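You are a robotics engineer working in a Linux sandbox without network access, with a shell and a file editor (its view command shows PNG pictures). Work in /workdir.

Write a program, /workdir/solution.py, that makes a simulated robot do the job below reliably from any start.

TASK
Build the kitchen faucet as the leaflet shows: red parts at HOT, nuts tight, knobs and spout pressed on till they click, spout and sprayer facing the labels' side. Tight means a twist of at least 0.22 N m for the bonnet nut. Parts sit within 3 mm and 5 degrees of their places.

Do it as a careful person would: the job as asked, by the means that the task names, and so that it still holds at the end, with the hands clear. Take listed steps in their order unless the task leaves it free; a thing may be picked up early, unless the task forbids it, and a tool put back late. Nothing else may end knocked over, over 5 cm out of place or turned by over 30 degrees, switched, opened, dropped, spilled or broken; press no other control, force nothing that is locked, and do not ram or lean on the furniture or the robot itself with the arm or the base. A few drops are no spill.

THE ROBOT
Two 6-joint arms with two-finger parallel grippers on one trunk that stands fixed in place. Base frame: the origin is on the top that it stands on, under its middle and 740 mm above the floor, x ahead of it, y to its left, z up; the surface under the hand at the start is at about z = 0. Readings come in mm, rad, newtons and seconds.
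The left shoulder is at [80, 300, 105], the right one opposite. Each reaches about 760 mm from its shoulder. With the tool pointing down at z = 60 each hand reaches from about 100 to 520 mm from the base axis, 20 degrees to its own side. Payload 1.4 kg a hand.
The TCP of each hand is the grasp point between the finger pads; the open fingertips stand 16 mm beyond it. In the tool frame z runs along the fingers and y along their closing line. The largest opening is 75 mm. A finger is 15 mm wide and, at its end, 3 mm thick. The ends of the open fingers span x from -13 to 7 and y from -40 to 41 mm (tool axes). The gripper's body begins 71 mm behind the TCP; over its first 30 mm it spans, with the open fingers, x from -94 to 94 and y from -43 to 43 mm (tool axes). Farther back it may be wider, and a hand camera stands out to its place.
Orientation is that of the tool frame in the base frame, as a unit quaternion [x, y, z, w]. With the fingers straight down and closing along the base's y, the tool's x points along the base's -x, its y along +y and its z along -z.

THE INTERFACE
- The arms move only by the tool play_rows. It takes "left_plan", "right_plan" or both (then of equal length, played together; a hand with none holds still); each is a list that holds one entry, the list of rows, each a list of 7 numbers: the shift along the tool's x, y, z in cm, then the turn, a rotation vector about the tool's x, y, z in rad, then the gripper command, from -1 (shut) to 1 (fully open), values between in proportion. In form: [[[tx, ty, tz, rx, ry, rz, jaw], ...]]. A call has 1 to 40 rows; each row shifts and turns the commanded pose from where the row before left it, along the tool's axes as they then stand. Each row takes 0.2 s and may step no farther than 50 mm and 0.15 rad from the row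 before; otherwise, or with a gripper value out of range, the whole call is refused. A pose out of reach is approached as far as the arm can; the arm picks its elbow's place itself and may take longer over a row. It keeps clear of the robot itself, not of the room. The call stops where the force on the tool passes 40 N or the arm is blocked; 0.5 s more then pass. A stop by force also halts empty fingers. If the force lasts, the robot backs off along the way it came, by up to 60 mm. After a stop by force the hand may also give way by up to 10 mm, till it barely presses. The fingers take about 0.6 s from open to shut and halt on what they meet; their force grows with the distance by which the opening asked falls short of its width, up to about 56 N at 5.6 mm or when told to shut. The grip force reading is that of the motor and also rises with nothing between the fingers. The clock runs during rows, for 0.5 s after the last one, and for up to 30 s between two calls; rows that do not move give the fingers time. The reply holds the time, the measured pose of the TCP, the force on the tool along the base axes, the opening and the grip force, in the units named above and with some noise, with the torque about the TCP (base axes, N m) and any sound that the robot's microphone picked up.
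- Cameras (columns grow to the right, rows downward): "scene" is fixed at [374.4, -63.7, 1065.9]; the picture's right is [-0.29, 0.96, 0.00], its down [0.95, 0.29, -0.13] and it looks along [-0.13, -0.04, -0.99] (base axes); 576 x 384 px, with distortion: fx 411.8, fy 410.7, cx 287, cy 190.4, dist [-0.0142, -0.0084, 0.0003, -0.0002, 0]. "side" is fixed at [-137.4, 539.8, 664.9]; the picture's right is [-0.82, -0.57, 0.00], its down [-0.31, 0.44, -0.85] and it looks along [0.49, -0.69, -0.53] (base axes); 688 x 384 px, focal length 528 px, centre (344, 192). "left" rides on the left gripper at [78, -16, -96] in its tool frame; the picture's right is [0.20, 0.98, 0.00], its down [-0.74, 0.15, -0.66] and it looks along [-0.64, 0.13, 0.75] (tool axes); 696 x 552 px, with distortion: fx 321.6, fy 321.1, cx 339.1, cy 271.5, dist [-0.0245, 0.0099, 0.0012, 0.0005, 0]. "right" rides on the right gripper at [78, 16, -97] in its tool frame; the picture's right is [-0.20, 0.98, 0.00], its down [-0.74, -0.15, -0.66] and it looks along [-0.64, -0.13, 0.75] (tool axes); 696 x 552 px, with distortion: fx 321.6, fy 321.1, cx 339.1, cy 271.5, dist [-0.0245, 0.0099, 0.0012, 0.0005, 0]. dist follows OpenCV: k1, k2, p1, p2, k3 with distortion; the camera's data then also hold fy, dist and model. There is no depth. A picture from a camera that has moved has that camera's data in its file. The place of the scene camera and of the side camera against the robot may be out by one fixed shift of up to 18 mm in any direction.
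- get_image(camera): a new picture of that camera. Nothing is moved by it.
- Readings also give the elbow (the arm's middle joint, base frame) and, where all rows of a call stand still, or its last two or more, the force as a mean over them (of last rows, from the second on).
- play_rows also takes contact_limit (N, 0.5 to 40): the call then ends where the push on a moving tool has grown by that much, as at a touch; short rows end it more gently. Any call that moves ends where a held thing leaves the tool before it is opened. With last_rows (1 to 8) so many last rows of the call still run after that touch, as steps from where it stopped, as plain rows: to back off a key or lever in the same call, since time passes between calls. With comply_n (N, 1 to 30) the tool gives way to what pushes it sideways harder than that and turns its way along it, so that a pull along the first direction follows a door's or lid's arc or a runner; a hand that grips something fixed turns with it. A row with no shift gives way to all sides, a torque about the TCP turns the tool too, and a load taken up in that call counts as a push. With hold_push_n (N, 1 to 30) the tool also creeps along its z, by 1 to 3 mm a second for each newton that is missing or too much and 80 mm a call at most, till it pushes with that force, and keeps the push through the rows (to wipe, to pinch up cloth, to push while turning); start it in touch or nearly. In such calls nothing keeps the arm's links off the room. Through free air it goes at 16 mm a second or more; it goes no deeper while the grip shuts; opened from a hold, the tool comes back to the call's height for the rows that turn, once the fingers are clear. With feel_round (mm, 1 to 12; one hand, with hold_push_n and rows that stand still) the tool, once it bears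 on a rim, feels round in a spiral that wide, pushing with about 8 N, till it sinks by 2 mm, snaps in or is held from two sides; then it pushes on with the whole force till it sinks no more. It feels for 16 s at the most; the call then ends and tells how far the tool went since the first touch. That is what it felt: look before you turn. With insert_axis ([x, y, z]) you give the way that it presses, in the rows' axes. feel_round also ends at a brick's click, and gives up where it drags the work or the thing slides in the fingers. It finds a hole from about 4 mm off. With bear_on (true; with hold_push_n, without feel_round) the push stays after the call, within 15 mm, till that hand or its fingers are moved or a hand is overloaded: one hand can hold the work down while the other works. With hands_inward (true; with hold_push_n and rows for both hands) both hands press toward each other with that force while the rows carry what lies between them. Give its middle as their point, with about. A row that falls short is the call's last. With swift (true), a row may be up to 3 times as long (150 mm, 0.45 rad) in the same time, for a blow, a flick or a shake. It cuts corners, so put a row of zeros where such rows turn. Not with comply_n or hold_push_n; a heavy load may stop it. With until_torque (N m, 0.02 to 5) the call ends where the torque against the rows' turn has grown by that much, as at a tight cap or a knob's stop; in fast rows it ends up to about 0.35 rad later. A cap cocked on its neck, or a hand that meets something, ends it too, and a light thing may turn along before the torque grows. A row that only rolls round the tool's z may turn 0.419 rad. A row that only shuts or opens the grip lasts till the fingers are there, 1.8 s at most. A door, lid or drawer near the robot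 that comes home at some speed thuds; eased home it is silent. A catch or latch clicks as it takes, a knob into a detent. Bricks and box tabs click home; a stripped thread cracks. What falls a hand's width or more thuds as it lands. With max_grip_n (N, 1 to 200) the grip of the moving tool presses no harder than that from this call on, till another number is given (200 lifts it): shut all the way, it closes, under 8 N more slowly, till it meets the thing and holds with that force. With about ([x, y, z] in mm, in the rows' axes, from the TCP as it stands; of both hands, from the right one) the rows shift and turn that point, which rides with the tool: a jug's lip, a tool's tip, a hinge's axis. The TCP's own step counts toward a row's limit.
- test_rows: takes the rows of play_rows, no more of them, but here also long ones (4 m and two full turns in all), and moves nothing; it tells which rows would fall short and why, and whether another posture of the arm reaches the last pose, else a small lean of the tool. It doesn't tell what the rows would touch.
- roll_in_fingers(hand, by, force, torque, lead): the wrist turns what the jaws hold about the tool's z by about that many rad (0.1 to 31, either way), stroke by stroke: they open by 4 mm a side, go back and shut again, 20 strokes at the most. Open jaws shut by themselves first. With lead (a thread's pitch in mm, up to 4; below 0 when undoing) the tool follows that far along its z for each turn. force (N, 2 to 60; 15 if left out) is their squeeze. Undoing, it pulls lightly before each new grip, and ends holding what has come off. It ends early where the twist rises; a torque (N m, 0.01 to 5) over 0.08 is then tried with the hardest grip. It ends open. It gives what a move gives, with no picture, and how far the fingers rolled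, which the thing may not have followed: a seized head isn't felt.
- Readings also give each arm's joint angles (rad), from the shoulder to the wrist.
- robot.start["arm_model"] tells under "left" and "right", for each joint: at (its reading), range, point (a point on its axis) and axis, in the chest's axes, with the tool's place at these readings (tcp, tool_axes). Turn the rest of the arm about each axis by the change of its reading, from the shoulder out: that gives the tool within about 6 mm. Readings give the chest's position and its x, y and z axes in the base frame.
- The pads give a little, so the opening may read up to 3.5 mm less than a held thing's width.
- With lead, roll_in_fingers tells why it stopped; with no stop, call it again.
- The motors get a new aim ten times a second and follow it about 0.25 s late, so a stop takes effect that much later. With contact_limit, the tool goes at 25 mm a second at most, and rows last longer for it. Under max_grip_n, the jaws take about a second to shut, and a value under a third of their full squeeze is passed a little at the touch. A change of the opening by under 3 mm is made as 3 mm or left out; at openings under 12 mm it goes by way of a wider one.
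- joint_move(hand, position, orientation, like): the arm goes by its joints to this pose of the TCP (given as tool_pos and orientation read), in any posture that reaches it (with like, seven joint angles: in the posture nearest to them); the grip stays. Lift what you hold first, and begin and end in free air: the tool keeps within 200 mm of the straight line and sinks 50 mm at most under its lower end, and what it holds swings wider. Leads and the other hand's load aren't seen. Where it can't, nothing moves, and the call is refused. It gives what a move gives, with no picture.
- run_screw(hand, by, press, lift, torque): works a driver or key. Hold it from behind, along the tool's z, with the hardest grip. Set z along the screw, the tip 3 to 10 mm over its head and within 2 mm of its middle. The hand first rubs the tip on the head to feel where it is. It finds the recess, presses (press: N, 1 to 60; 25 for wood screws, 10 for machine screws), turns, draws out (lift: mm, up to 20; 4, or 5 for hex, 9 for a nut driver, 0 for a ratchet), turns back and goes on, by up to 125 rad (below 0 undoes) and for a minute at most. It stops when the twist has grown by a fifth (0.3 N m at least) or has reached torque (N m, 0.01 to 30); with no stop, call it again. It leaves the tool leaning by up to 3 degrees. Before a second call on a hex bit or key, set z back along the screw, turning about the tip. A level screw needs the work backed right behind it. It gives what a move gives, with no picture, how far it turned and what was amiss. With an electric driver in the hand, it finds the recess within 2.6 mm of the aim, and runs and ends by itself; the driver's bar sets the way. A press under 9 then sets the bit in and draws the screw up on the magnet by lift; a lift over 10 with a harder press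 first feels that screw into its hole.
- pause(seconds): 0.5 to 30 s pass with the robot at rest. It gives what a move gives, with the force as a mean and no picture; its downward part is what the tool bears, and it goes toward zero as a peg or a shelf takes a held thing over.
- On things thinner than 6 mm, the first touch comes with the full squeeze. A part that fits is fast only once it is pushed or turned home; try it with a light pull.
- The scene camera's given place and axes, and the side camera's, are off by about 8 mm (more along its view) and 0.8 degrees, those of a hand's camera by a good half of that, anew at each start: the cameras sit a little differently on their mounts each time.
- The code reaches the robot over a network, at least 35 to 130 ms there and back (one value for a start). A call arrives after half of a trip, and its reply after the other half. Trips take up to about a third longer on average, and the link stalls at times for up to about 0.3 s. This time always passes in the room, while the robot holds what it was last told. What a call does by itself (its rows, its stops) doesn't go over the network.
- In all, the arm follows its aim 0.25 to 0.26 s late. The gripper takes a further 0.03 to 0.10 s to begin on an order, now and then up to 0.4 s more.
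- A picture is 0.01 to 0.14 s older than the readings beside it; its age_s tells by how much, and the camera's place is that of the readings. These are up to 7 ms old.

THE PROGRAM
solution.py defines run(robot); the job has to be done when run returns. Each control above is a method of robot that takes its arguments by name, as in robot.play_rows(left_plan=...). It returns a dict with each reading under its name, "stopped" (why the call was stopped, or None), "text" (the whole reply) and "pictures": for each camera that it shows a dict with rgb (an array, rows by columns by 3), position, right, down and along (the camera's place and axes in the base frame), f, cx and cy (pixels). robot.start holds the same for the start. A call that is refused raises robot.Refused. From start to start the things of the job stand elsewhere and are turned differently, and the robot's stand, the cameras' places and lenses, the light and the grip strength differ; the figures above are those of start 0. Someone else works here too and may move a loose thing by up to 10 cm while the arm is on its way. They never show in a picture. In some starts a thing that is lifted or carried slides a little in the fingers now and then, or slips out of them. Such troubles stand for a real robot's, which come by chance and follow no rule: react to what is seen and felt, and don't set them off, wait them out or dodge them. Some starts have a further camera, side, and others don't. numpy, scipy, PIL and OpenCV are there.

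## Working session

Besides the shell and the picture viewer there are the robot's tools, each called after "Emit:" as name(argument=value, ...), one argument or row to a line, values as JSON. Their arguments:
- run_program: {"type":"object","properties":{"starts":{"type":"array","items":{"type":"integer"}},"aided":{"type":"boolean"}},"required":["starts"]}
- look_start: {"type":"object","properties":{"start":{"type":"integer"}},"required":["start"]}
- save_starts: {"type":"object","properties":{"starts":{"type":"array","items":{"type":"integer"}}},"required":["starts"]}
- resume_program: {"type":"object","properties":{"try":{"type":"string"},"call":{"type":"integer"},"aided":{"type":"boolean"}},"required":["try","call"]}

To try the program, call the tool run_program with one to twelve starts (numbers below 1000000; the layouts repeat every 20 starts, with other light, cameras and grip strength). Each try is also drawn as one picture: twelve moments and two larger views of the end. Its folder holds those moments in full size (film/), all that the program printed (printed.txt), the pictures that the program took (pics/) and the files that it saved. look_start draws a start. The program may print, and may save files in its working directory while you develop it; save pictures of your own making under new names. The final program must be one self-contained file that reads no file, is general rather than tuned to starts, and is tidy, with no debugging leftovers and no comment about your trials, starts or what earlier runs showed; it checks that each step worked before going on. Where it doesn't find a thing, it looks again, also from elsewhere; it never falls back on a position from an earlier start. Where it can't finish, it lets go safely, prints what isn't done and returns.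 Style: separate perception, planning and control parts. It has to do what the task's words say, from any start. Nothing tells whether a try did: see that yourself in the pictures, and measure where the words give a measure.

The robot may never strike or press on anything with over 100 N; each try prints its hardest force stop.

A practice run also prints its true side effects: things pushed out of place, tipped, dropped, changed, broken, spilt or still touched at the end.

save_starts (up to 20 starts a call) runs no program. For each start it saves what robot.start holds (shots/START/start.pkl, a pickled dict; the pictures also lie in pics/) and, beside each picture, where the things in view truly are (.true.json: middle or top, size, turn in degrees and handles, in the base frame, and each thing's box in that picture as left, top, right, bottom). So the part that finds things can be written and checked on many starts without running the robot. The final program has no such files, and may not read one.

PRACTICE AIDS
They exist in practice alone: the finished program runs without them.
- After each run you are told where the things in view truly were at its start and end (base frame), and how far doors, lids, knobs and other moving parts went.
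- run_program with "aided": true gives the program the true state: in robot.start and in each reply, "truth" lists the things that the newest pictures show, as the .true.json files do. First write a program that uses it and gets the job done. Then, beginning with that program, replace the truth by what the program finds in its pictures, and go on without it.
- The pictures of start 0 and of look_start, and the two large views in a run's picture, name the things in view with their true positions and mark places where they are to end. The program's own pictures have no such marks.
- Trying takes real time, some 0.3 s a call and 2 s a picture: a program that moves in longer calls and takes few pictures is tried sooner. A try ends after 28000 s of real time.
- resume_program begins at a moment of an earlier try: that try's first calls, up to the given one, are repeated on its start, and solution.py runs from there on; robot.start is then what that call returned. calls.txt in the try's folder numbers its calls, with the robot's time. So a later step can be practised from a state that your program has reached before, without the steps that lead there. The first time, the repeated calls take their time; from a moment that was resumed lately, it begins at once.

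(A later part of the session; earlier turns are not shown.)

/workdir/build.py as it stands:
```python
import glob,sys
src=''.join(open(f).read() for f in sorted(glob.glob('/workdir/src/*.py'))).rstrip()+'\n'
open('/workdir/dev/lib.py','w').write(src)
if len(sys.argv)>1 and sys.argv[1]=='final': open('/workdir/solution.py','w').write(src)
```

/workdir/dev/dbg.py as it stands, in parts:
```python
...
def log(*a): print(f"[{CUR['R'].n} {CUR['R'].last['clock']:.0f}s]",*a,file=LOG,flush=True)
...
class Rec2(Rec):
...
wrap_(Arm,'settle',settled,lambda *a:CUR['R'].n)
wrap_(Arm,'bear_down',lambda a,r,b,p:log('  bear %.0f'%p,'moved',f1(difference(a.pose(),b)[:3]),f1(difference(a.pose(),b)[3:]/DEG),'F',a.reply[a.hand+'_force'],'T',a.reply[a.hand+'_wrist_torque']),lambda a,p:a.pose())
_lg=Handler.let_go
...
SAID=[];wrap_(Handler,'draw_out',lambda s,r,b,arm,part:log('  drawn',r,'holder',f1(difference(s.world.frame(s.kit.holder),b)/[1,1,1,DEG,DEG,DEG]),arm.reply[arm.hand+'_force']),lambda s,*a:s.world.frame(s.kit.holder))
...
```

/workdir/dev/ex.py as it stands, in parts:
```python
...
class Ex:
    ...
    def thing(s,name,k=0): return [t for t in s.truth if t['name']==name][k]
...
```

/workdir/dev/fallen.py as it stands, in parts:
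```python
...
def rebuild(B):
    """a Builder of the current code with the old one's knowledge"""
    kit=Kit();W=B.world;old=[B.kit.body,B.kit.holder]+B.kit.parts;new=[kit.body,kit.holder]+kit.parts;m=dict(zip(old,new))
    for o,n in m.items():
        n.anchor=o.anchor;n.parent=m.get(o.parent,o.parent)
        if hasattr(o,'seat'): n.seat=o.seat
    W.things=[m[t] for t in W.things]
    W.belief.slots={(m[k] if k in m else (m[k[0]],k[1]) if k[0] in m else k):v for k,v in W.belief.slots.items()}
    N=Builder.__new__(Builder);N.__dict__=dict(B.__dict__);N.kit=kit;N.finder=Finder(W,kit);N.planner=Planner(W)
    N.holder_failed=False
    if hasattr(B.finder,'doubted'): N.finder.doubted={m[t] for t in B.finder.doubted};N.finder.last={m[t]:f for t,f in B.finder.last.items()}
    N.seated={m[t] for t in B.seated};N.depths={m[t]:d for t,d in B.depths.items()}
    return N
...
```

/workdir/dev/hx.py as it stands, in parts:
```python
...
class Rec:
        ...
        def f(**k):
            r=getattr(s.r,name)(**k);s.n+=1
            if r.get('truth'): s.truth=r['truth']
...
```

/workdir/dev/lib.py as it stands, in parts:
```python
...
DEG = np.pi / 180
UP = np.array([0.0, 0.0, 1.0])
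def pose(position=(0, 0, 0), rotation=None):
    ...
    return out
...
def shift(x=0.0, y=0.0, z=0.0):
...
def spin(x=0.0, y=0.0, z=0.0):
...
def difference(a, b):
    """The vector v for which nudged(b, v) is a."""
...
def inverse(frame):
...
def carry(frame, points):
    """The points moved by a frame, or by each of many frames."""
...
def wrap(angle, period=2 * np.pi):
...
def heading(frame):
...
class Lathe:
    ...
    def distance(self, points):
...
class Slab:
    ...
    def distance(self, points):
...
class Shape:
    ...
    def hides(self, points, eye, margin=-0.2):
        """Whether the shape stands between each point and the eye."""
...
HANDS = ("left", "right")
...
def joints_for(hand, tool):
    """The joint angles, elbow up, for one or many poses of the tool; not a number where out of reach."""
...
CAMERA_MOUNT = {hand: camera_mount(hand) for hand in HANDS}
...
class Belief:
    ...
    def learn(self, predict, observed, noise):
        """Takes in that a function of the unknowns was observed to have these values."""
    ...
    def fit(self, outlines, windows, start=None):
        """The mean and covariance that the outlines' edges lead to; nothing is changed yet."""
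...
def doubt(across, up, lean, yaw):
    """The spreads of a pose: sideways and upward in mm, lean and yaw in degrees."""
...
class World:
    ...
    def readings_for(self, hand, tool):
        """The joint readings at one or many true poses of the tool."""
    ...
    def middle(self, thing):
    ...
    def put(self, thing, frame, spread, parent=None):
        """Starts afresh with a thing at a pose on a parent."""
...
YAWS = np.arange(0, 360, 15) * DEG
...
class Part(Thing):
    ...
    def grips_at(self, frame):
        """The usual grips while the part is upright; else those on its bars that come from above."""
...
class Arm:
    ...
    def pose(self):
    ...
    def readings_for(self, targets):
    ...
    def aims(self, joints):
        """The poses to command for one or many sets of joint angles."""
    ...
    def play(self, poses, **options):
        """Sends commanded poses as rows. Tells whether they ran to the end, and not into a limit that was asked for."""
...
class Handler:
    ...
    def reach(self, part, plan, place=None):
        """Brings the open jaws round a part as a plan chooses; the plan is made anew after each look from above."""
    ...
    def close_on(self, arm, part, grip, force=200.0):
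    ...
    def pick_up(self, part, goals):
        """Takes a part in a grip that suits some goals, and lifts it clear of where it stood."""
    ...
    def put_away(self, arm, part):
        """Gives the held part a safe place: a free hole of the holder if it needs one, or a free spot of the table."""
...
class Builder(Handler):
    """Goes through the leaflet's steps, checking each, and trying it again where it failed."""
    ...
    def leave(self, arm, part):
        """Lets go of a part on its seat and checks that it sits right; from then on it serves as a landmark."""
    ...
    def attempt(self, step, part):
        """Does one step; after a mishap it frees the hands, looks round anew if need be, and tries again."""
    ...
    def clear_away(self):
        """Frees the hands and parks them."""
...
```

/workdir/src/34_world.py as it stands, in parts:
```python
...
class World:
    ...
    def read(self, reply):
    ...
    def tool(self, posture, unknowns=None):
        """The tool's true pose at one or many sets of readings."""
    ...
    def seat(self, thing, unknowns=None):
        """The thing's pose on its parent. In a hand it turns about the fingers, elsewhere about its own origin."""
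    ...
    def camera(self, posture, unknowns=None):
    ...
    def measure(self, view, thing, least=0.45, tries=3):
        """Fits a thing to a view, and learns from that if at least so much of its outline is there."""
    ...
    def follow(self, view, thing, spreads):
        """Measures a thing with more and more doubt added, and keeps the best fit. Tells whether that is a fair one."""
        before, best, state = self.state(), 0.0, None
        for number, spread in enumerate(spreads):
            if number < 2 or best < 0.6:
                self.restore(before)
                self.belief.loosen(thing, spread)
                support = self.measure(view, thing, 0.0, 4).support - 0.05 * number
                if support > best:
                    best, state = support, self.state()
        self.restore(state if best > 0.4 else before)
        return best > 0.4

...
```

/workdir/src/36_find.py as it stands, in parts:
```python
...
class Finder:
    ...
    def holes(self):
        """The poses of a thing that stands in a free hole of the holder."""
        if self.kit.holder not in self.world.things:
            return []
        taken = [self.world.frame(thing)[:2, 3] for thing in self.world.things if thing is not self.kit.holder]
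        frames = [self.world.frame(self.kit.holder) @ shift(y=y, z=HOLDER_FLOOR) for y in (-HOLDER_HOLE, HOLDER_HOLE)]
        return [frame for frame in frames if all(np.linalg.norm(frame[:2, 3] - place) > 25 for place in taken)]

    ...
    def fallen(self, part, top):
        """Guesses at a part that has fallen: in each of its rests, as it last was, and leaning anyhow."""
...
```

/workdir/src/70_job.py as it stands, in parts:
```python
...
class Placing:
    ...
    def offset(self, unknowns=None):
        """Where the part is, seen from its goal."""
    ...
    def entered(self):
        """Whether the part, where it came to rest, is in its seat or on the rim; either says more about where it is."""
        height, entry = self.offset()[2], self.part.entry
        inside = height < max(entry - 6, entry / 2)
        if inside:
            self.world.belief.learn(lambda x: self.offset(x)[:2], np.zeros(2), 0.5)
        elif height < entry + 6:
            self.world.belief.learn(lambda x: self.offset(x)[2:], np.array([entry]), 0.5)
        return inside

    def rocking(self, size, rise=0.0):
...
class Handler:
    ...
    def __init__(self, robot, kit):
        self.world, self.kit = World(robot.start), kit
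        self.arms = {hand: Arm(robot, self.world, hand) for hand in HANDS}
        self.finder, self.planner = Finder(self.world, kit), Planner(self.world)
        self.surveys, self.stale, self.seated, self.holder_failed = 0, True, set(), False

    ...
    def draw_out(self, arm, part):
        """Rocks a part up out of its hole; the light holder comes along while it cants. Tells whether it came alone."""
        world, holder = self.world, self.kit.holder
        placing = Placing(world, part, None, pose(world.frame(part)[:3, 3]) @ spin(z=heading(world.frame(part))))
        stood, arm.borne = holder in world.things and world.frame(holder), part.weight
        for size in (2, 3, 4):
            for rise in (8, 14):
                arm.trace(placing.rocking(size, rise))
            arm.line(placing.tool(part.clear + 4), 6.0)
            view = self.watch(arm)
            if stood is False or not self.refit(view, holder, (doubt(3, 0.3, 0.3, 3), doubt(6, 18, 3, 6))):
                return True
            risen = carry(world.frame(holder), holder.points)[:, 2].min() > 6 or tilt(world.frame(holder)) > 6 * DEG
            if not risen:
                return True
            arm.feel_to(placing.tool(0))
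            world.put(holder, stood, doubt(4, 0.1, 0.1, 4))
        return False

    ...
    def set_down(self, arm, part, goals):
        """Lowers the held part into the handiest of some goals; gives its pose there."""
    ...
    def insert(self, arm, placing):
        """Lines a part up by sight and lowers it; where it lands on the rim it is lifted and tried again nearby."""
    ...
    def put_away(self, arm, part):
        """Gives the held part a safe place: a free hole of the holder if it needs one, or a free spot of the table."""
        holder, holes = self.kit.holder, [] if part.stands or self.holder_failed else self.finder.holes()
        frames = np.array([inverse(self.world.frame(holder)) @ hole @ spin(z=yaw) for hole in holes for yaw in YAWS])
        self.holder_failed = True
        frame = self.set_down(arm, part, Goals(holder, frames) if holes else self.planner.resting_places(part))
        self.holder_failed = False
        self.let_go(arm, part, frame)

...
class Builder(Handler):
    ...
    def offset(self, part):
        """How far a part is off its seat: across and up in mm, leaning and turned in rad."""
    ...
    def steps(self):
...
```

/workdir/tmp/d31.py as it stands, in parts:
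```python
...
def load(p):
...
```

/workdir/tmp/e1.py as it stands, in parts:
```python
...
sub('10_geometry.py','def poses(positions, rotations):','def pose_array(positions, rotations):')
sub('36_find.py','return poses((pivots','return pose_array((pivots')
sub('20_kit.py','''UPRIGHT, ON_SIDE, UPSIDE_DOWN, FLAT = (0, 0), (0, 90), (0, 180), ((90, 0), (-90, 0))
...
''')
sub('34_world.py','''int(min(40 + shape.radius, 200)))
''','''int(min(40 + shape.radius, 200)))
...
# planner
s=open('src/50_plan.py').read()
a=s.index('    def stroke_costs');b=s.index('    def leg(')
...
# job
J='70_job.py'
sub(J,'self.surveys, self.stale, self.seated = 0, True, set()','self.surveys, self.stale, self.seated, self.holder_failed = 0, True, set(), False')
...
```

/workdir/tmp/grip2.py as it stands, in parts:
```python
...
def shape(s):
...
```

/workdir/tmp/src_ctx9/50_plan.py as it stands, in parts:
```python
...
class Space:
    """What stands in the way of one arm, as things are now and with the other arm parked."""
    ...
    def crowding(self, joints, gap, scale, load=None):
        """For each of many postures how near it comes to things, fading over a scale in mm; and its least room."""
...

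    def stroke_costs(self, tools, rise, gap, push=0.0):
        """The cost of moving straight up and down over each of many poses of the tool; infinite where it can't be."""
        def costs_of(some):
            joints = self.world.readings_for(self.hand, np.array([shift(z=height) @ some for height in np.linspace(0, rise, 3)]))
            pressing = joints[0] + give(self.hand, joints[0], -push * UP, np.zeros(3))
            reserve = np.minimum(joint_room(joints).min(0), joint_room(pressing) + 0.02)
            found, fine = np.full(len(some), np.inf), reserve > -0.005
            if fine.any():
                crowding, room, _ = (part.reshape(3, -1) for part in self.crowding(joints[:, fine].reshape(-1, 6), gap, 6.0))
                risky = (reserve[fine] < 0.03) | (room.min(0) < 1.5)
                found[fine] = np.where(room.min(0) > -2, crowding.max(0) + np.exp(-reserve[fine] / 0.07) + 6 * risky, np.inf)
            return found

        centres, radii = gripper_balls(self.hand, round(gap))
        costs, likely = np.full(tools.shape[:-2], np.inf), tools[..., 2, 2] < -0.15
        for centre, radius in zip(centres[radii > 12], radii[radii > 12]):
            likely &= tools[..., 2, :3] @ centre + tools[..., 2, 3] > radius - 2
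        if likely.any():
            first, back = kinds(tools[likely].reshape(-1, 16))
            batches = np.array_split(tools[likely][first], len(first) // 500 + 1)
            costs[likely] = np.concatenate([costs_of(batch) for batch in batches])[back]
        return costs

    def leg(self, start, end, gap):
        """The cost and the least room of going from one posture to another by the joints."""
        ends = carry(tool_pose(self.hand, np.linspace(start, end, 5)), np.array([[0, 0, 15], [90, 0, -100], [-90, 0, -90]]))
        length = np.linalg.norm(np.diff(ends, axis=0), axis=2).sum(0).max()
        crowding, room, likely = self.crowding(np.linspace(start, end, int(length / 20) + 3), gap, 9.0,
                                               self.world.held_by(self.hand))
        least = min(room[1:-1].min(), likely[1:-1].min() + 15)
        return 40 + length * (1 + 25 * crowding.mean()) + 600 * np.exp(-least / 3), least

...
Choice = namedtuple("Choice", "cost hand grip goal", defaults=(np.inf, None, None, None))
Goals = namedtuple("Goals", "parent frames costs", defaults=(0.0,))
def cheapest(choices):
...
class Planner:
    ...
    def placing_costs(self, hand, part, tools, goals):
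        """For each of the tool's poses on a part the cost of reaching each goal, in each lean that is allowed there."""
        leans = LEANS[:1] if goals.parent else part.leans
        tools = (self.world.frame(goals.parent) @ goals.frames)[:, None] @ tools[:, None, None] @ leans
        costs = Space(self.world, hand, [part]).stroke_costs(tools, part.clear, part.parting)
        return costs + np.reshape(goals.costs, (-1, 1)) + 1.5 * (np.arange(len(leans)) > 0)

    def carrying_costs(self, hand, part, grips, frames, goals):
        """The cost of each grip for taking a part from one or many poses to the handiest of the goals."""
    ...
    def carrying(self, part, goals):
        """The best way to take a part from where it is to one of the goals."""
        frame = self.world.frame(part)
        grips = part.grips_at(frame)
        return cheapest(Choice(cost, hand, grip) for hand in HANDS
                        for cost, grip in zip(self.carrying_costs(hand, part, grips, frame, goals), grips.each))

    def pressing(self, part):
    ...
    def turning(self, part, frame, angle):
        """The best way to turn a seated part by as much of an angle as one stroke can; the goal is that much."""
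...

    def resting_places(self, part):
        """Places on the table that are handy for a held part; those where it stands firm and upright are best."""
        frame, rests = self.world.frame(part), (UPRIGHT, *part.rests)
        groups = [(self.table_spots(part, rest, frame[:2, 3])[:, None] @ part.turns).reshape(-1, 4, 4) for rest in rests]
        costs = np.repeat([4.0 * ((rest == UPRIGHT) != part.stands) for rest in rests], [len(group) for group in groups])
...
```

View /workdir/tmp/a.png

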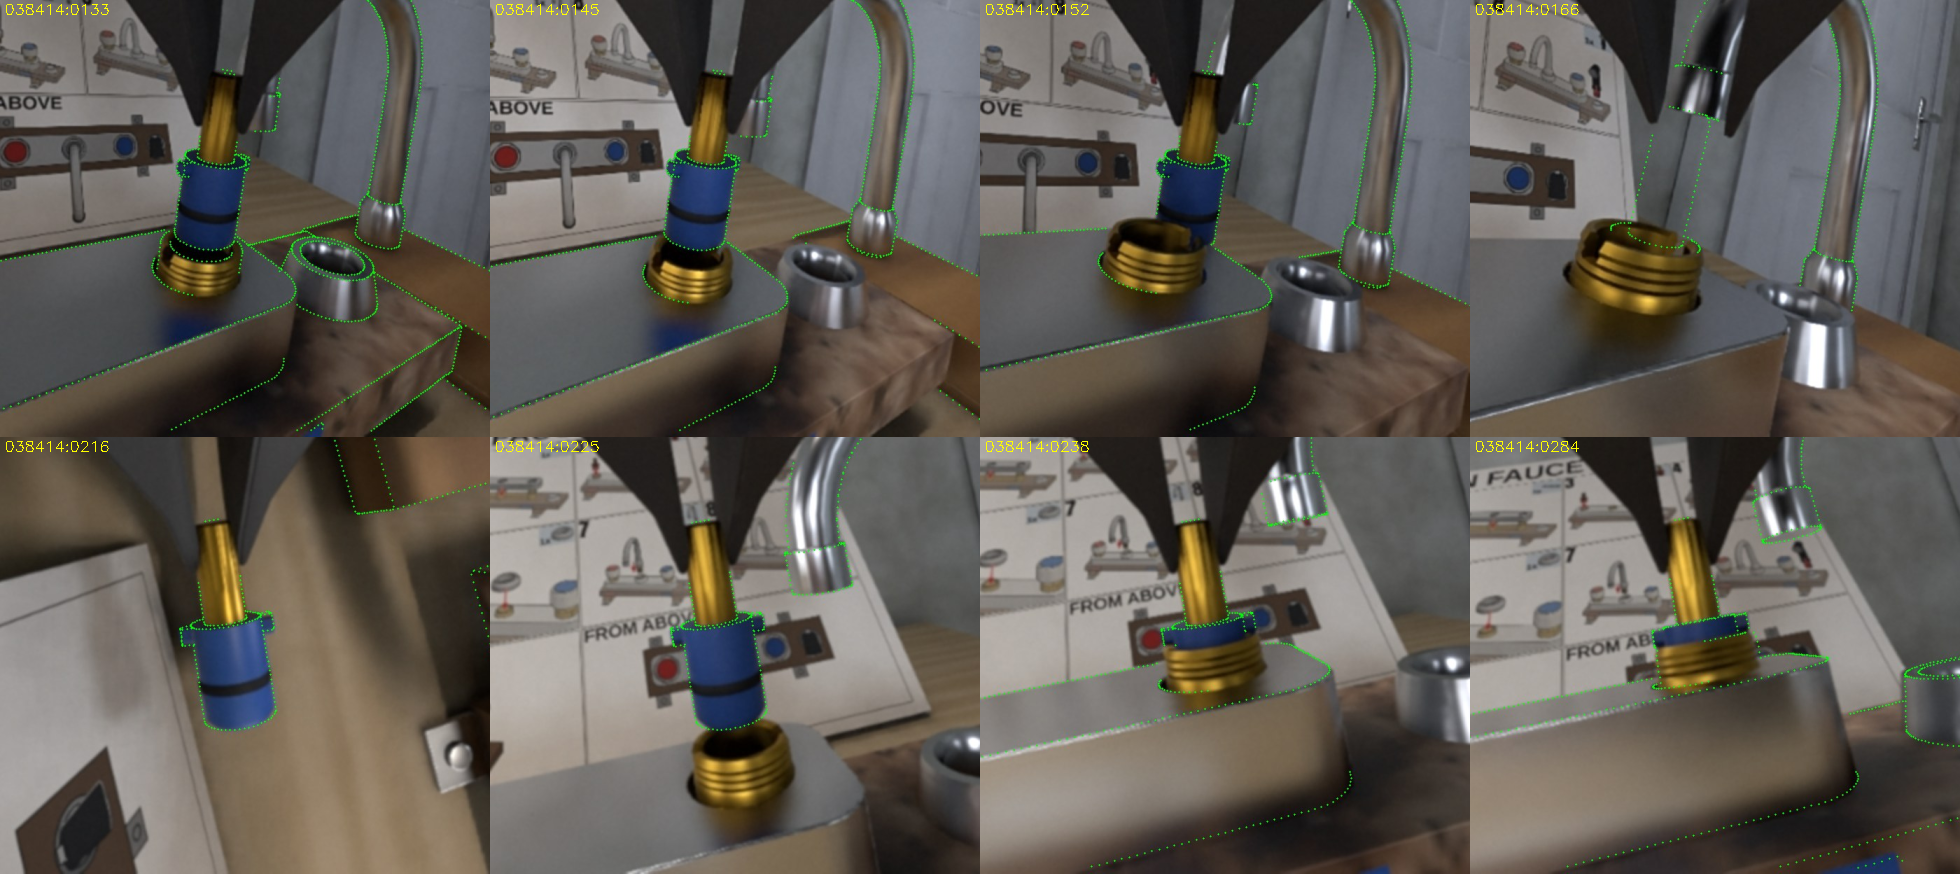

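```bash
cd /workdir && cat > tmp/h2.py <<'E'
import sys
sys.path.insert(0,'/workdir/dev')
from fallen import *
for run in sys.argv[1:]:
    out=[]
    for i in (0,1,2,3,5,7,9,11,12,16):
        try: n,_,B=pickle.load(open(f'/workdir/runs/{run}/ck{i:02d}.pkl','rb'))
        except Exception: continue
        B=rebuild(B);W=B.world;part=B.steps()[i][1]
        if part not in W.things: continue
        goals=Goals(B.kit.body,part.seat@part.turns) if part.stands else Goals(B.kit.body, part.seat @ np.array([spin(z=yaw) for yaw in YAWS]), (YAWS > 0) + 0.3 * np.abs(wrap(YAWS)))
        c=B.planner.carrying(part,goals)
        out.append('%d:%.1f'%(i,c.cost)+(c.hand[0]+'%.0f'%(np.arccos(-c.grip.tool[2,2])/DEG) if np.isfinite(c.cost) else ''))
    print(run[4:],' '.join(out),flush=True)
E
export OMP_NUM_THREADS=1; R="038_start411 038_start414 038_start415 038_start416 038_start418 038_start419 033_start3 033_start4 033_start7 033_start8 033_start9"; python3 tmp/h2.py $R 2>&1 | tail -12
python3 - <<'E'
import sys
sys.path.insert(0,'dev'); from ed import sub
sub('70_job.py','''        height, entry = self.offset()[2], self.part.entry
        inside = height < max(entry - 6, entry / 2)
        if inside:
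            self.world.belief.learn(lambda x: self.offset(x)[:2], np.zeros(2), 0.5)
        elif height < entry + 6:
            self.world.belief.learn(lambda x: self.offset(x)[2:], np.array([entry]), 0.5)
        return inside
''','''        offset, entry = self.offset(), self.part.entry
        if np.linalg.norm(offset[:2]) > 8:
            return False
        inside = offset[2] < max(entry - 6, entry / 2)
        if inside:
            self.world.belief.learn(lambda x: self.offset(x)[:2], np.zeros(2), 0.5)
        elif offset[2] < entry + 6:
            self.world.belief.learn(lambda x: self.offset(x)[2:], np.array([entry]), 0.5)
        return inside
''')
sub('70_job.py','''"""Whether the part, where it came to rest, is in its seat or on the rim; either says more about where it is."""''',
'''"""Whether the part has come to rest in its seat. That, or a rest on the rim, says more about where it is."""''')
sub('34_world.py','''                support = self.measure(view, thing, 0.0, 4).support - 0.05 * number
''','''                fit = self.measure(view, thing, 0.0, 4)
                support = fit.support - number * max(0.05, 0.03 / (fit.share + 0.01))
''')
sub('50_plan.py','''    def stroke_costs(self, tools, rise, gap, push=0.0):
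        """The cost of moving straight up and down over each of many poses of the tool; infinite where it can't be."""''',
'''    def stroke_costs(self, tools, rise, gap, push=0.0, caution=1.0):
        """The cost of moving straight up and down over each of many poses of the tool; infinite where it can't be."""''')
sub('50_plan.py','''                found[fine] = np.where(room.min(0) > -2, crowding.max(0) + np.exp(-reserve[fine] / 0.07) + 6 * risky, np.inf)
''','''                total = crowding.max(0) + caution * np.exp(-reserve[fine] / 0.07) + 6 * risky
                found[fine] = np.where(room.min(0) > -2, total, np.inf)
''')
sub('50_plan.py','''        costs = Space(self.world, hand, [part]).stroke_costs(tools, part.clear, part.parting)
''','''        costs = Space(self.world, hand, [part]).stroke_costs(tools, part.clear, part.parting, caution=4.0)
''')
sub('50_plan.py','''    def leg(self''','''    def hidden(self, points, tools):
        """For each of many poses of the tool, the share of some points that things hide from the hand's camera."""
        eyes = np.repeat((tools @ CAMERA_MOUNT[self.hand])[:, :3, 3], len(points), 0)
        points = np.tile(points, (len(tools), 1))
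        behind = [shape.hides(carry(inward, points), carry(inward, eyes)) for shape, inward in self.obstacles[1:]]
        return np.any(behind, 0).reshape(len(tools), -1).mean(1)

    def leg(self''')
sub('50_plan.py','''        frame = self.world.frame(part)
        grips = part.grips_at(frame)
        return cheapest(Choice(cost, hand, grip) for hand in HANDS
                        for cost, grip in zip(self.carrying_costs(hand, part, grips, frame, goals), grips.each))
''','''        frame, choices = self.world.frame(part), []
        grips, points = part.grips_at(frame), carry(frame, part.points[:8])
        for hand in HANDS if grips.each else ():
            hidden = Space(self.world, hand, [part]).hidden(points, shift(z=30) @ frame @ grips.approaches)
            costs = self.carrying_costs(hand, part, grips, frame, goals) + 2 * hidden ** 2
            choices.append(Choice(costs.min(), hand, grips.each[costs.argmin()]))
        return cheapest(choices)
''')
sub('50_plan.py','''    def resting_places(self''','''    def holder_places(self, part, holder, holes, origins):
        """Poses of a part in free holes of the holder. The holder topples unless the part's middle lies over it, or
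        the part stands as it did in its own hole. Origins are the poses on the holder that parts were drawn from."""
        def overhang(frames):
            return holder.shape.distance(carry(frames, part.shape.middle) * [1, 1, 0] + UP, 60)

        frames = inverse(self.world.frame(holder)) @ np.array([hole @ spin(z=yaw) for hole in holes for yaw in YAWS])
        allowed = np.full(len(frames), 10.0)
        for owner, origin in origins.items():
            same = np.linalg.norm((frames - origin)[:, :2, 3], axis=1) < 25
            allowed[same] = max(overhang(origin[None])[0] + 2, 10) if owner is part else -np.inf
        points = carry(self.world.frame(holder) @ frames, part.points)
        rooms = [shape.distance(carry(inward, points)) for shape, inward in Space(self.world, HANDS[0], [part, holder]).obstacles]
        fine = (overhang(frames) < allowed) & (np.min(rooms, (0, 2)) > 8)
        return Goals(holder, frames, np.where(fine, 0.1 * np.maximum(overhang(frames), 0), np.inf))

    def resting_places(self''')
sub('36_find.py','''for thing in self.world.things if thing is not self.kit.holder]
        frames''','''for thing in self.world.things if thing is not self.kit.holder and thing.parent is None]
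        frames''')
sub('70_job.py','''        holder, holes = self.kit.holder, [] if part.stands or self.holder_failed else self.finder.holes()
        frames = np.array([inverse(self.world.frame(holder)) @ hole @ spin(z=yaw) for hole in holes for yaw in YAWS])
        self.holder_failed = True
        frame = self.set_down(arm, part, Goals(holder, frames) if holes else self.planner.resting_places(part))
''','''        holes, self.holder_failed = [] if part.stands or self.holder_failed else self.finder.holes(), True
        goals = self.planner.holder_places(part, self.kit.holder, holes, self.origins) if holes else self.planner.resting_places(part)
        frame = self.set_down(arm, part, goals)
''')
sub('70_job.py','''        for size in (2, 3, 4):
            for rise in (8, 14):''','''        if stood is not False:
            self.origins[part] = inverse(stood) @ placing.goal
        for size in (2, 3, 4):
            for rise in (8, 14):''')
sub('70_job.py','''self.surveys, self.stale, self.seated, self.holder_failed = 0, True, set(), False''','''self.surveys, self.stale, self.seated, self.origins, self.holder_failed = 0, True, set(), {}, False''')
s=open('dev/fallen.py').read()
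s=s.replace("    N.holder_failed=False\n","    N.holder_failed=False;N.origins={m[t]:f for t,f in getattr(B,'origins',{}).items()}\n")
open('dev/fallen.py','w').write(s)
E
python3 build.py; python3 tmp/h2.py $R 2>&1 | tail -12
```

```text
start411 1:0.6l10 2:1.4l38 3:1.2l10 5:1.3r10 7:1.4l20 9:1.0l38 11:1.4r20 12:3.4r30 16:2.0r20
start414 1:0.6l20 2:1.4r46 3:1.4r10 5:1.3r20 7:0.8l20 9:1.1r38 11:1.6r20 12:1.6r20 16:0.3r20
start415 1:0.7r20 2:0.5r10 3:1.2r20 5:1.2r20 7:0.5l10 9:1.1l38 11:1.4r10 12:1.7r20 16:0.9r10
start416 1:0.6l20 2:1.3r20 3:1.3l20 5:1.4r10 7:0.6l20 9:1.1l38 11:1.3r10 12:3.5r30 16:0.2r20
start418 1:0.6l10 2:1.2l38 3:1.3r10 5:1.3l10 7:0.6l20 9:1.0l38 11:1.3r10 12:3.5r30 16:2.1r20
start419 1:0.6r20 2:0.5r20 3:1.2r10 5:1.2r10 7:0.8r20 9:1.0r38 11:9.9r15 12:0.9r20 16:0.5r20
start3 1:0.6l10 2:1.5r38 3:1.3r20 5:1.3l20 7:1.0l30 9:0.8l30 11:1.5r10 12:3.6r30 16:0.9r10
start4 1:0.5l10 2:1.9r30 3:1.3l20 5:1.3r20 7:0.6l20 9:1.0l38 11:1.3r10 12:3.5r30 16:0.6r20
start7 1:1.9r10 2:1.3r38 3:1.5r30 5:1.2r20 7:0.4r10 9:0.7r20 11:1.4r10 12:1.0r30 16:0.9r30
start8 1:1.6l10 2:1.0r30 3:1.3r20 5:1.3l10 7:0.4l10 9:1.0l38 11:1.4r20 12:2.0r30 16:0.4r10
start9 1:0.6l20 2:1.7r15 3:1.3l20 5:1.5r0 7:0.6l20 9:1.4l46 11:1.5r10 12:2.3r30 16:0.6r20
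start411 1:0.6l20 2:1.6l38 3:1.3l20 5:1.3r20 7:2.2l20 9:1.2l38 11:1.4r20 12:3.6r30 16:2.2r20
start414 1:0.7l20 2:1.4r46 3:1.5r10 5:1.3r20 7:0.8l30 9:1.1r38 11:1.6r20 12:1.8r30 16:0.3r20
start415 1:0.8r20 2:0.5r20 3:1.2r20 5:1.2r20 7:0.6l10 9:1.2l46 11:1.5r20 12:1.9r30 16:1.2r10
start416 1:0.6l20 2:1.3r20 3:1.3l20 5:1.5r20 7:0.7l20 9:1.3l46 11:1.3r10 12:3.6r30 16:0.2r20
start418 1:0.7l20 2:1.4l46 3:1.3r20 5:1.3l20 7:0.6l20 9:1.2l38 11:1.4r20 12:3.7r30 16:2.2r20
start419 1:0.6r20 2:0.5r20 3:1.2r20 5:1.2r20 7:0.8r20 9:1.0r38 11:9.9r15 12:1.0r30 16:0.6r20
start3 1:0.6l20 2:1.5r38 3:1.3r20 5:1.3l20 7:1.0l30 9:0.9l38 11:1.6r10 12:3.8r30 16:1.4r10
start4 1:0.6l20 2:2.0r30 3:1.3l20 5:1.3r20 7:0.6l20 9:1.1l38 11:1.4r20 12:3.7r30 16:0.6r20
start7 1:2.2r10 2:1.3r38 3:1.5r30 5:1.2r20 7:0.5r10 9:0.7r30 11:1.4r10 12:1.0r30 16:0.9r30
start8 1:1.7l20 2:1.2r20 3:1.3r20 5:1.3l20 7:0.5l20 9:1.0l38 11:1.4r20 12:2.1r30 16:0.6r10
start9 1:0.7l20 2:1.8r10 3:1.3l20 5:1.8r15 7:0.6l20 9:1.6l46 11:1.5r10 12:2.4r30 16:0.6r20
```

```bash
cd /workdir && python3 - <<'E'
import sys
sys.path.insert(0,'dev'); from ed import sub
sub('50_plan.py','part.clear, part.parting, caution=4.0)','part.clear, part.parting, caution=1 if part.stands else 4)')
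E
python3 build.py; cat > solution.py <<'E'
import sys; sys.path.insert(0,'/workdir/dev')
from dbg import *
def run(robot):
    R=CUR['R']=Rec2(robot);B=Builder(R);kit=B.kit;out=[]
    def again(part):
        goals=Goals(kit.body, part.seat @ np.array([spin(z=yaw) for yaw in YAWS]), (YAWS > 0) + 0.3 * np.abs(wrap(YAWS)))
        arm=B.pick_up(part,goals);B.put_away(arm,part)
    def twist(nut):
        axis=lambda:B.world.frame(kit.body)@nut.seat@shift(z=1.5-kit.NUT_TRAVEL)
        arm,c=B.reach(nut,lambda:B.planner.turning(nut,axis(),-60*DEG),axis);B.close_on(arm,nut,c.grip)
        start=arm.pose();base=arm.command;A=axis();rows=[]
        for k in range(0,13):
            P=A@spin(z=-0.012*k)@inverse(A)@start;cmd=arm.aims(joints_for(arm.hand,base)+arm.readings_for(P)-arm.readings_for(start))
            arm.play([cmd,cmd,cmd,cmd]);rows.append('%.1f:%.2f'%(difference(arm.pose(),start)[5]/DEG,arm.reply[arm.hand+'_wrist_torque'][2]))
        out.append(' '.join(rows));B.leave(arm,nut)
    try:
        for step,part in [(again,kit.spout),(again,kit.spout),(again,kit.sprayer),(B.seat,kit.plate),(B.seat,kit.cartridges[0]),(B.seat,kit.nuts[0]),(B.tighten,kit.nuts[0]),(twist,kit.nuts[0])]:
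            if step==B.seat and part is kit.nuts[0] and part.seat[1,3]<0: B.attempt(B.seat,kit.cartridges[1])
            log('STEP',step.__name__,part.name);B.attempt(step,part)
        B.clear_away()
    except Exception as e: log(traceback.format_exc()[-1500:]);print('CRASH',repr(e))
    print(*out,' | '.join(SAID)[:600])
E
```

```text
(no output)
```

Emit:
run_program(
  starts=[415,414,419,406],
)

```text
start 415: the program ran to its end; ended at 110 s after 48 calls; force stops 0; side effects: faucet spout is still touched; picture: runs/039_start415/film.png
truly, at the start (base frame, mm): deck plate middle [428.0, -89.0, 13.0], turned -90.0 degrees; red cartridge middle [170.0, -229.0, 27.0], turned -54.0 degrees; blue cartridge middle [139.0, -62.0, 27.0], turned -158.0 degrees; spout ring middle [207.0, -331.0, 8.0], turned -70.0 degrees; side sprayer middle [344.0, -447.0, 60.0], turned 136.0 degrees; bonnet nut middle [214.0, -45.0, 6.0], turned -2.0 degrees; red knob middle [394.0, 107.0, 19.0], turned 172.0 degrees; bonnet nut middle [119.0, 109.0, 6.0], turned -130.0 degrees; blue knob middle [502.0, 206.0, 19.0], turned -161.0 degrees; spout middle [390.0, -329.0, 101.0], turned -180.0 degrees; panel cover middle [295.0, 345.0, 30.0], turned -180.0 degrees; cover rest middle [295.0, 345.0, 9.0], turned -90.0 degrees; parts holder middle [335.0, -390.0, 15.0], turned -90.0 degrees; panel leaflet middle [564.0, 620.0, 133.0], turned -90.0 degrees; faucet leaflet middle [564.0, -125.0, 133.0], turned -90.0 degrees
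truly, at the end (base frame, mm): deck plate middle [428.0, -89.0, 13.0], turned -90.0 degrees; red cartridge middle [170.0, -229.0, 27.0], turned -54.0 degrees; blue cartridge middle [139.0, -62.0, 27.0], turned -158.0 degrees; spout ring middle [207.0, -331.0, 8.0], turned -70.0 degrees; side sprayer middle [344.0, -447.0, 60.0], turned 136.0 degrees; bonnet nut middle [214.0, -45.0, 6.0], turned -2.0 degrees; red knob middle [394.0, 107.0, 19.0], turned 172.0 degrees; bonnet nut middle [119.0, 109.0, 6.0], turned -130.0 degrees; blue knob middle [502.0, 206.0, 19.0], turned -161.0 degrees; spout middle [385.0, -331.0, 137.0], turned -176.0 degrees; parts holder middle [335.0, -390.0, 15.0], turned -90.0 degrees; faucet leaflet middle [564.0, -125.0, 133.0], turned -90.0 degrees; panel cover middle [295.0, 345.0, 30.0], turned -180.0 degrees; cover rest middle [295.0, 345.0, 9.0], turned -90.0 degrees
CRASH ValueError('operands could not be broadcast together with shapes (1,48,1) (2304,1) ')

start 414: the program ran to its end; ended at 108 s after 47 calls; force stops 0; side effects: faucet spout is still touched; picture: runs/039_start414/film.png
truly, at the start (base frame, mm): deck plate middle [202.0, -81.0, 13.0], turned 96.0 degrees; red cartridge middle [208.0, 164.0, 27.0], turned 141.0 degrees; blue cartridge middle [475.0, 159.0, 27.0], turned -141.0 degrees; spout ring middle [278.0, -278.0, 8.0], turned -160.0 degrees; side sprayer middle [299.0, -439.0, 60.0], turned 179.0 degrees; bonnet nut middle [92.0, 44.0, 6.0], turned 43.0 degrees; red knob middle [390.0, 81.0, 19.0], turned 132.0 degrees; bonnet nut middle [266.0, 120.0, 6.0], turned -112.0 degrees; blue knob middle [411.0, 188.0, 19.0], turned 89.0 degrees; spout middle [410.0, -301.0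, 101.0], turned -179.0 degrees; panel cover middle [345.0, 345.0, 30.0], turned -180.0 degrees; cover rest middle [345.0, 345.0, 9.0], turned -90.0 degrees; parts holder middle [356.0, -363.0, 15.0], turned -89.0 degrees; faucet leaflet middle [614.0, -125.0, 133.0], turned -90.0 degrees; panel leaflet middle [614.0, 620.0, 133.0], turned -90.0 degrees
truly, at the end (base frame, mm): deck plate middle [202.0, -81.0, 13.0], turned 96.0 degrees; red cartridge middle [208.0, 164.0, 27.0], turned 141.0 degrees; blue cartridge middle [475.0, 159.0, 27.0], turned -141.0 degrees; spout ring middle [278.0, -278.0, 8.0], turned -160.0 degrees; side sprayer middle [299.0, -439.0, 60.0], turned 179.0 degrees; bonnet nut middle [92.0, 44.0, 6.0], turned 43.0 degrees; red knob middle [390.0, 81.0, 19.0], turned 132.0 degrees; bonnet nut middle [266.0, 120.0, 6.0], turned -112.0 degrees; blue knob middle [411.0, 188.0, 19.0], turned 89.0 degrees; spout middle [412.0, -298.0, 132.0], turned -175.0 degrees; parts holder middle [357.0, -363.0, 15.0], turned -88.0 degrees; faucet leaflet middle [614.0, -125.0, 133.0], turned -90.0 degrees
CRASH ValueError('operands could not be broadcast together with shapes (1,48,1) (2304,1) ')

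start 419: the program ran to its end; ended at 107 s after 47 calls; force stops 0; side effects: faucet spout is still touched; picture: runs/039_start419/film.png
truly, at the start (base frame, mm): deck plate middle [271.0, -187.0, 13.0], turned -96.0 degrees; red cartridge middle [156.0, -175.0, 27.0], turned -41.0 degrees; blue cartridge middle [175.0, -54.0, 27.0], turned 123.0 degrees; spout ring middle [151.0, -301.0, 8.0], turned 90.0 degrees; side sprayer middle [178.0, -443.0, 66.0], turned -55.0 degrees; bonnet nut middle [171.0, 19.0, 6.0], turned -28.0 degrees; red knob middle [423.0, -21.0, 19.0], turned -102.0 degrees; bonnet nut middle [165.0, 99.0, 6.0], turned 177.0 degrees; blue knob middle [538.0, 32.0, 19.0], turned 58.0 degrees; spout middle [308.0, -431.0, 101.0], turned 155.0 degrees; panel cover middle [345.0, 245.0, 30.0], turned -180.0 degrees; cover rest middle [345.0, 245.0, 9.0], turned -90.0 degrees; faucet leaflet middle [571.0, -295.0, 133.0], turned -93.0 degrees; parts holder middle [232.0, -463.0, 15.0], turned -115.0 degrees; panel leaflet middle [614.0, 520.0, 133.0], turned -90.0 degrees
truly, at the end (base frame, mm): deck plate middle [271.0, -187.0, 13.0], turned -96.0 degrees; red cartridge middle [156.0, -175.0, 27.0], turned -41.0 degrees; blue cartridge middle [175.0, -54.0, 27.0], turned 123.0 degrees; spout ring middle [151.0, -301.0, 8.0], turned 90.0 degrees; bonnet nut middle [171.0, 19.0, 6.0], turned -28.0 degrees; red knob middle [423.0, -21.0, 19.0], turned -102.0 degrees; bonnet nut middle [165.0, 99.0, 6.0], turned 177.0 degrees; blue knob middle [538.0, 32.0, 19.0], turned 58.0 degrees; spout middle [306.0, -432.0, 137.0], turned 154.0 degrees; parts holder middle [232.0, -463.0, 15.0], turned -115.0 degrees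; faucet leaflet middle [571.0, -295.0, 133.0], turned -93.0 degrees
CRASH ValueError('operands could not be broadcast together with shapes (1,24,1) (576,1) ')

start 406: the program ran to its end; ended at 225 s after 90 calls; force stops 0; side effects: faucet spout is still touched; picture: runs/039_start406/film.png
truly, at the start (base frame, mm): deck plate middle [255.0, -90.0, 13.0], turned -91.0 degrees; red cartridge middle [136.0, -14.0, 27.0], turned 162.0 degrees; blue cartridge middle [312.0, -138.0, 27.0], turned 3.0 degrees; spout ring middle [156.0, -229.0, 8.0], turned 108.0 degrees; side sprayer middle [271.0, -384.0, 66.0], turned -12.0 degrees; bonnet nut middle [277.0, 113.0, 6.0], turned 63.0 degrees; red knob middle [350.0, 92.0, 19.0], turned -63.0 degrees; bonnet nut middle [359.0, 214.0, 6.0], turned 15.0 degrees; blue knob middle [438.0, 207.0, 19.0], turned -39.0 degrees; spout middle [359.0, -287.0, 101.0], turned -162.0 degrees; panel cover middle [345.0, 345.0, 30.0], turned -180.0 degrees; cover rest middle [345.0, 345.0, 9.0], turned -90.0 degrees; faucet leaflet middle [569.0, -179.0, 133.0], turned -96.0 degrees; parts holder middle [325.0, -362.0, 15.0], turned -72.0 degrees; panel leaflet middle [614.0, 620.0, 133.0], turned -90.0 degrees
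truly, at the end (base frame, mm): deck plate middle [255.0, -90.0, 13.0], turned -91.0 degrees; red cartridge middle [136.0, -14.0, 27.0], turned 162.0 degrees; blue cartridge middle [312.0, -138.0, 27.0], turned 3.0 degrees; spout ring middle [156.0, -229.0, 8.0], turned 108.0 degrees; side sprayer middle [271.0, -384.0, 66.0], turned -11.0 degrees; bonnet nut middle [277.0, 113.0, 6.0], turned 63.0 degrees; red knob middle [350.0, 92.0, 19.0], turned -63.0 degrees; bonnet nut middle [359.0, 214.0, 6.0], turned 15.0 degrees; blue knob middle [438.0, 207.0, 19.0], turned -39.0 degrees; spout middle [357.0, -287.0, 138.0], turned -162.0 degrees; parts holder middle [324.0, -361.0, 15.0], turned -71.0 degrees; faucet leaflet middle [569.0, -179.0, 133.0], turned -96.0 degrees; panel cover middle [345.0, 345.0, 30.0], turned -180.0 degrees
CRASH ValueError('operands could not be broadcast together with shapes (1,24,1) (576,1) ')
again spout: the spout is not where it was
```

```bash
cd /workdir && python3 - <<'E'
import sys
sys.path.insert(0,'dev'); from ed import sub
sub('50_plan.py','holder.shape.distance(carry(frames, part.shape.middle) * [1, 1, 0] + UP, 60)','holder.shape.distance(carry(frames, part.shape.middle[None])[:, 0] * [1, 1, 0] + UP, 60)')
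E
python3 build.py; cat > tmp/h3.py <<'E'
import sys
sys.path.insert(0,'/workdir/dev')
from fallen import *
for run in sys.argv[1:]:
  for i in (12,16):
    n,_,B=pickle.load(open(f'/workdir/runs/{run}/ck{i}.pkl','rb'));B=rebuild(B);W=B.world;part=B.steps()[i][1]
    if B.kit.holder not in W.things: continue
    if i==16: B.origins={B.kit.spout:org}
    B.origins[part]=org=inverse(W.frame(B.kit.holder))@W.frame(part)
    W.put(part,np.eye(4),doubt(1,1,1,1),'right')
    g=B.planner.holder_places(part,B.kit.holder,B.finder.holes(),B.origins)
    print(run,part.name,'origin',org[:2,3].round(),round(heading(org)/DEG),[(int(f[1,3]),round(heading(f)/DEG),round(float(c),1)) for f,c in zip(g.frames,g.costs) if np.isfinite(c)])
E
OMP_NUM_THREADS=1 python3 tmp/h3.py 038_start416 038_start419
```

```text
038_start416 spout origin [ -1. -55.] 180 [(-55, 0, 2.4), (-55, 15, 2.2), (-55, 30, 1.6), (-55, 45, 1.3), (-55, 60, 2.1), (-55, 120, 2.1), (-55, 135, 1.3), (-55, 150, 1.6), (-55, 165, 2.2), (-55, 180, 2.4), (-55, -150, 1.6), (-55, -135, 0.7), (-55, -120, 0.0), (-55, -105, 0.0), (-55, -90, 0.0), (-55, -75, 0.0), (-55, -15, 2.2), (55, 45, 0.7), (55, 60, 0.0), (55, 75, 0.0), (55, 90, 0.0), (55, 105, 0.0), (55, 120, 0.0), (55, 135, 0.7)]
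038_start416 side sprayer origin [-100.   22.] -105 [(55, 0, 0.6), (55, 15, 0.6), (55, 30, 0.6), (55, 45, 0.6), (55, 60, 0.6), (55, 75, 0.6), (55, 90, 0.6), (55, 105, 0.6), (55, 120, 0.6), (55, 135, 0.6), (55, 150, 0.6), (55, 165, 0.6), (55, 180, 0.6), (55, -165, 0.6), (55, -150, 0.6), (55, -135, 0.6), (55, -120, 0.6), (55, -105, 0.6), (55, -90, 0.6), (55, -75, 0.6), (55, -60, 0.6), (55, -45, 0.6), (55, -30, 0.6), (55, -15, 0.6)]
038_start419 spout origin [ -0. -54.] 180 [(-55, 0, 2.4), (-55, 15, 2.2), (-55, 30, 1.6), (-55, 45, 1.3), (-55, 60, 2.1), (-55, 75, 2.7), (-55, 105, 2.7), (-55, 120, 2.1), (-55, 135, 1.3), (-55, 150, 1.6), (-55, 165, 2.2), (-55, 180, 2.4), (-55, -165, 2.2), (-55, -150, 1.6), (-55, -135, 0.7), (-55, -120, 0.0), (-55, -60, 0.0), (-55, -45, 0.7), (-55, -30, 1.6), (-55, -15, 2.2)]
038_start419 side sprayer origin [ 0. 56.] -29 [(54, 0, 0.6), (54, 15, 0.6), (54, 30, 0.6), (54, 45, 0.6), (54, 60, 0.6), (54, 75, 0.6), (54, 90, 0.6), (54, 105, 0.6), (54, 120, 0.6), (54, 135, 0.6), (54, 150, 0.6), (54, 165, 0.6), (54, -180, 0.6), (54, -165, 0.6), (54, -150, 0.6), (54, -135, 0.6), (54, -120, 0.6), (54, -105, 0.6), (54, -90, 0.6), (54, -75, 0.6), (54, -60, 0.6), (54, -45, 0.6), (54, -30, 0.6), (54, -15, 0.6)]
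```

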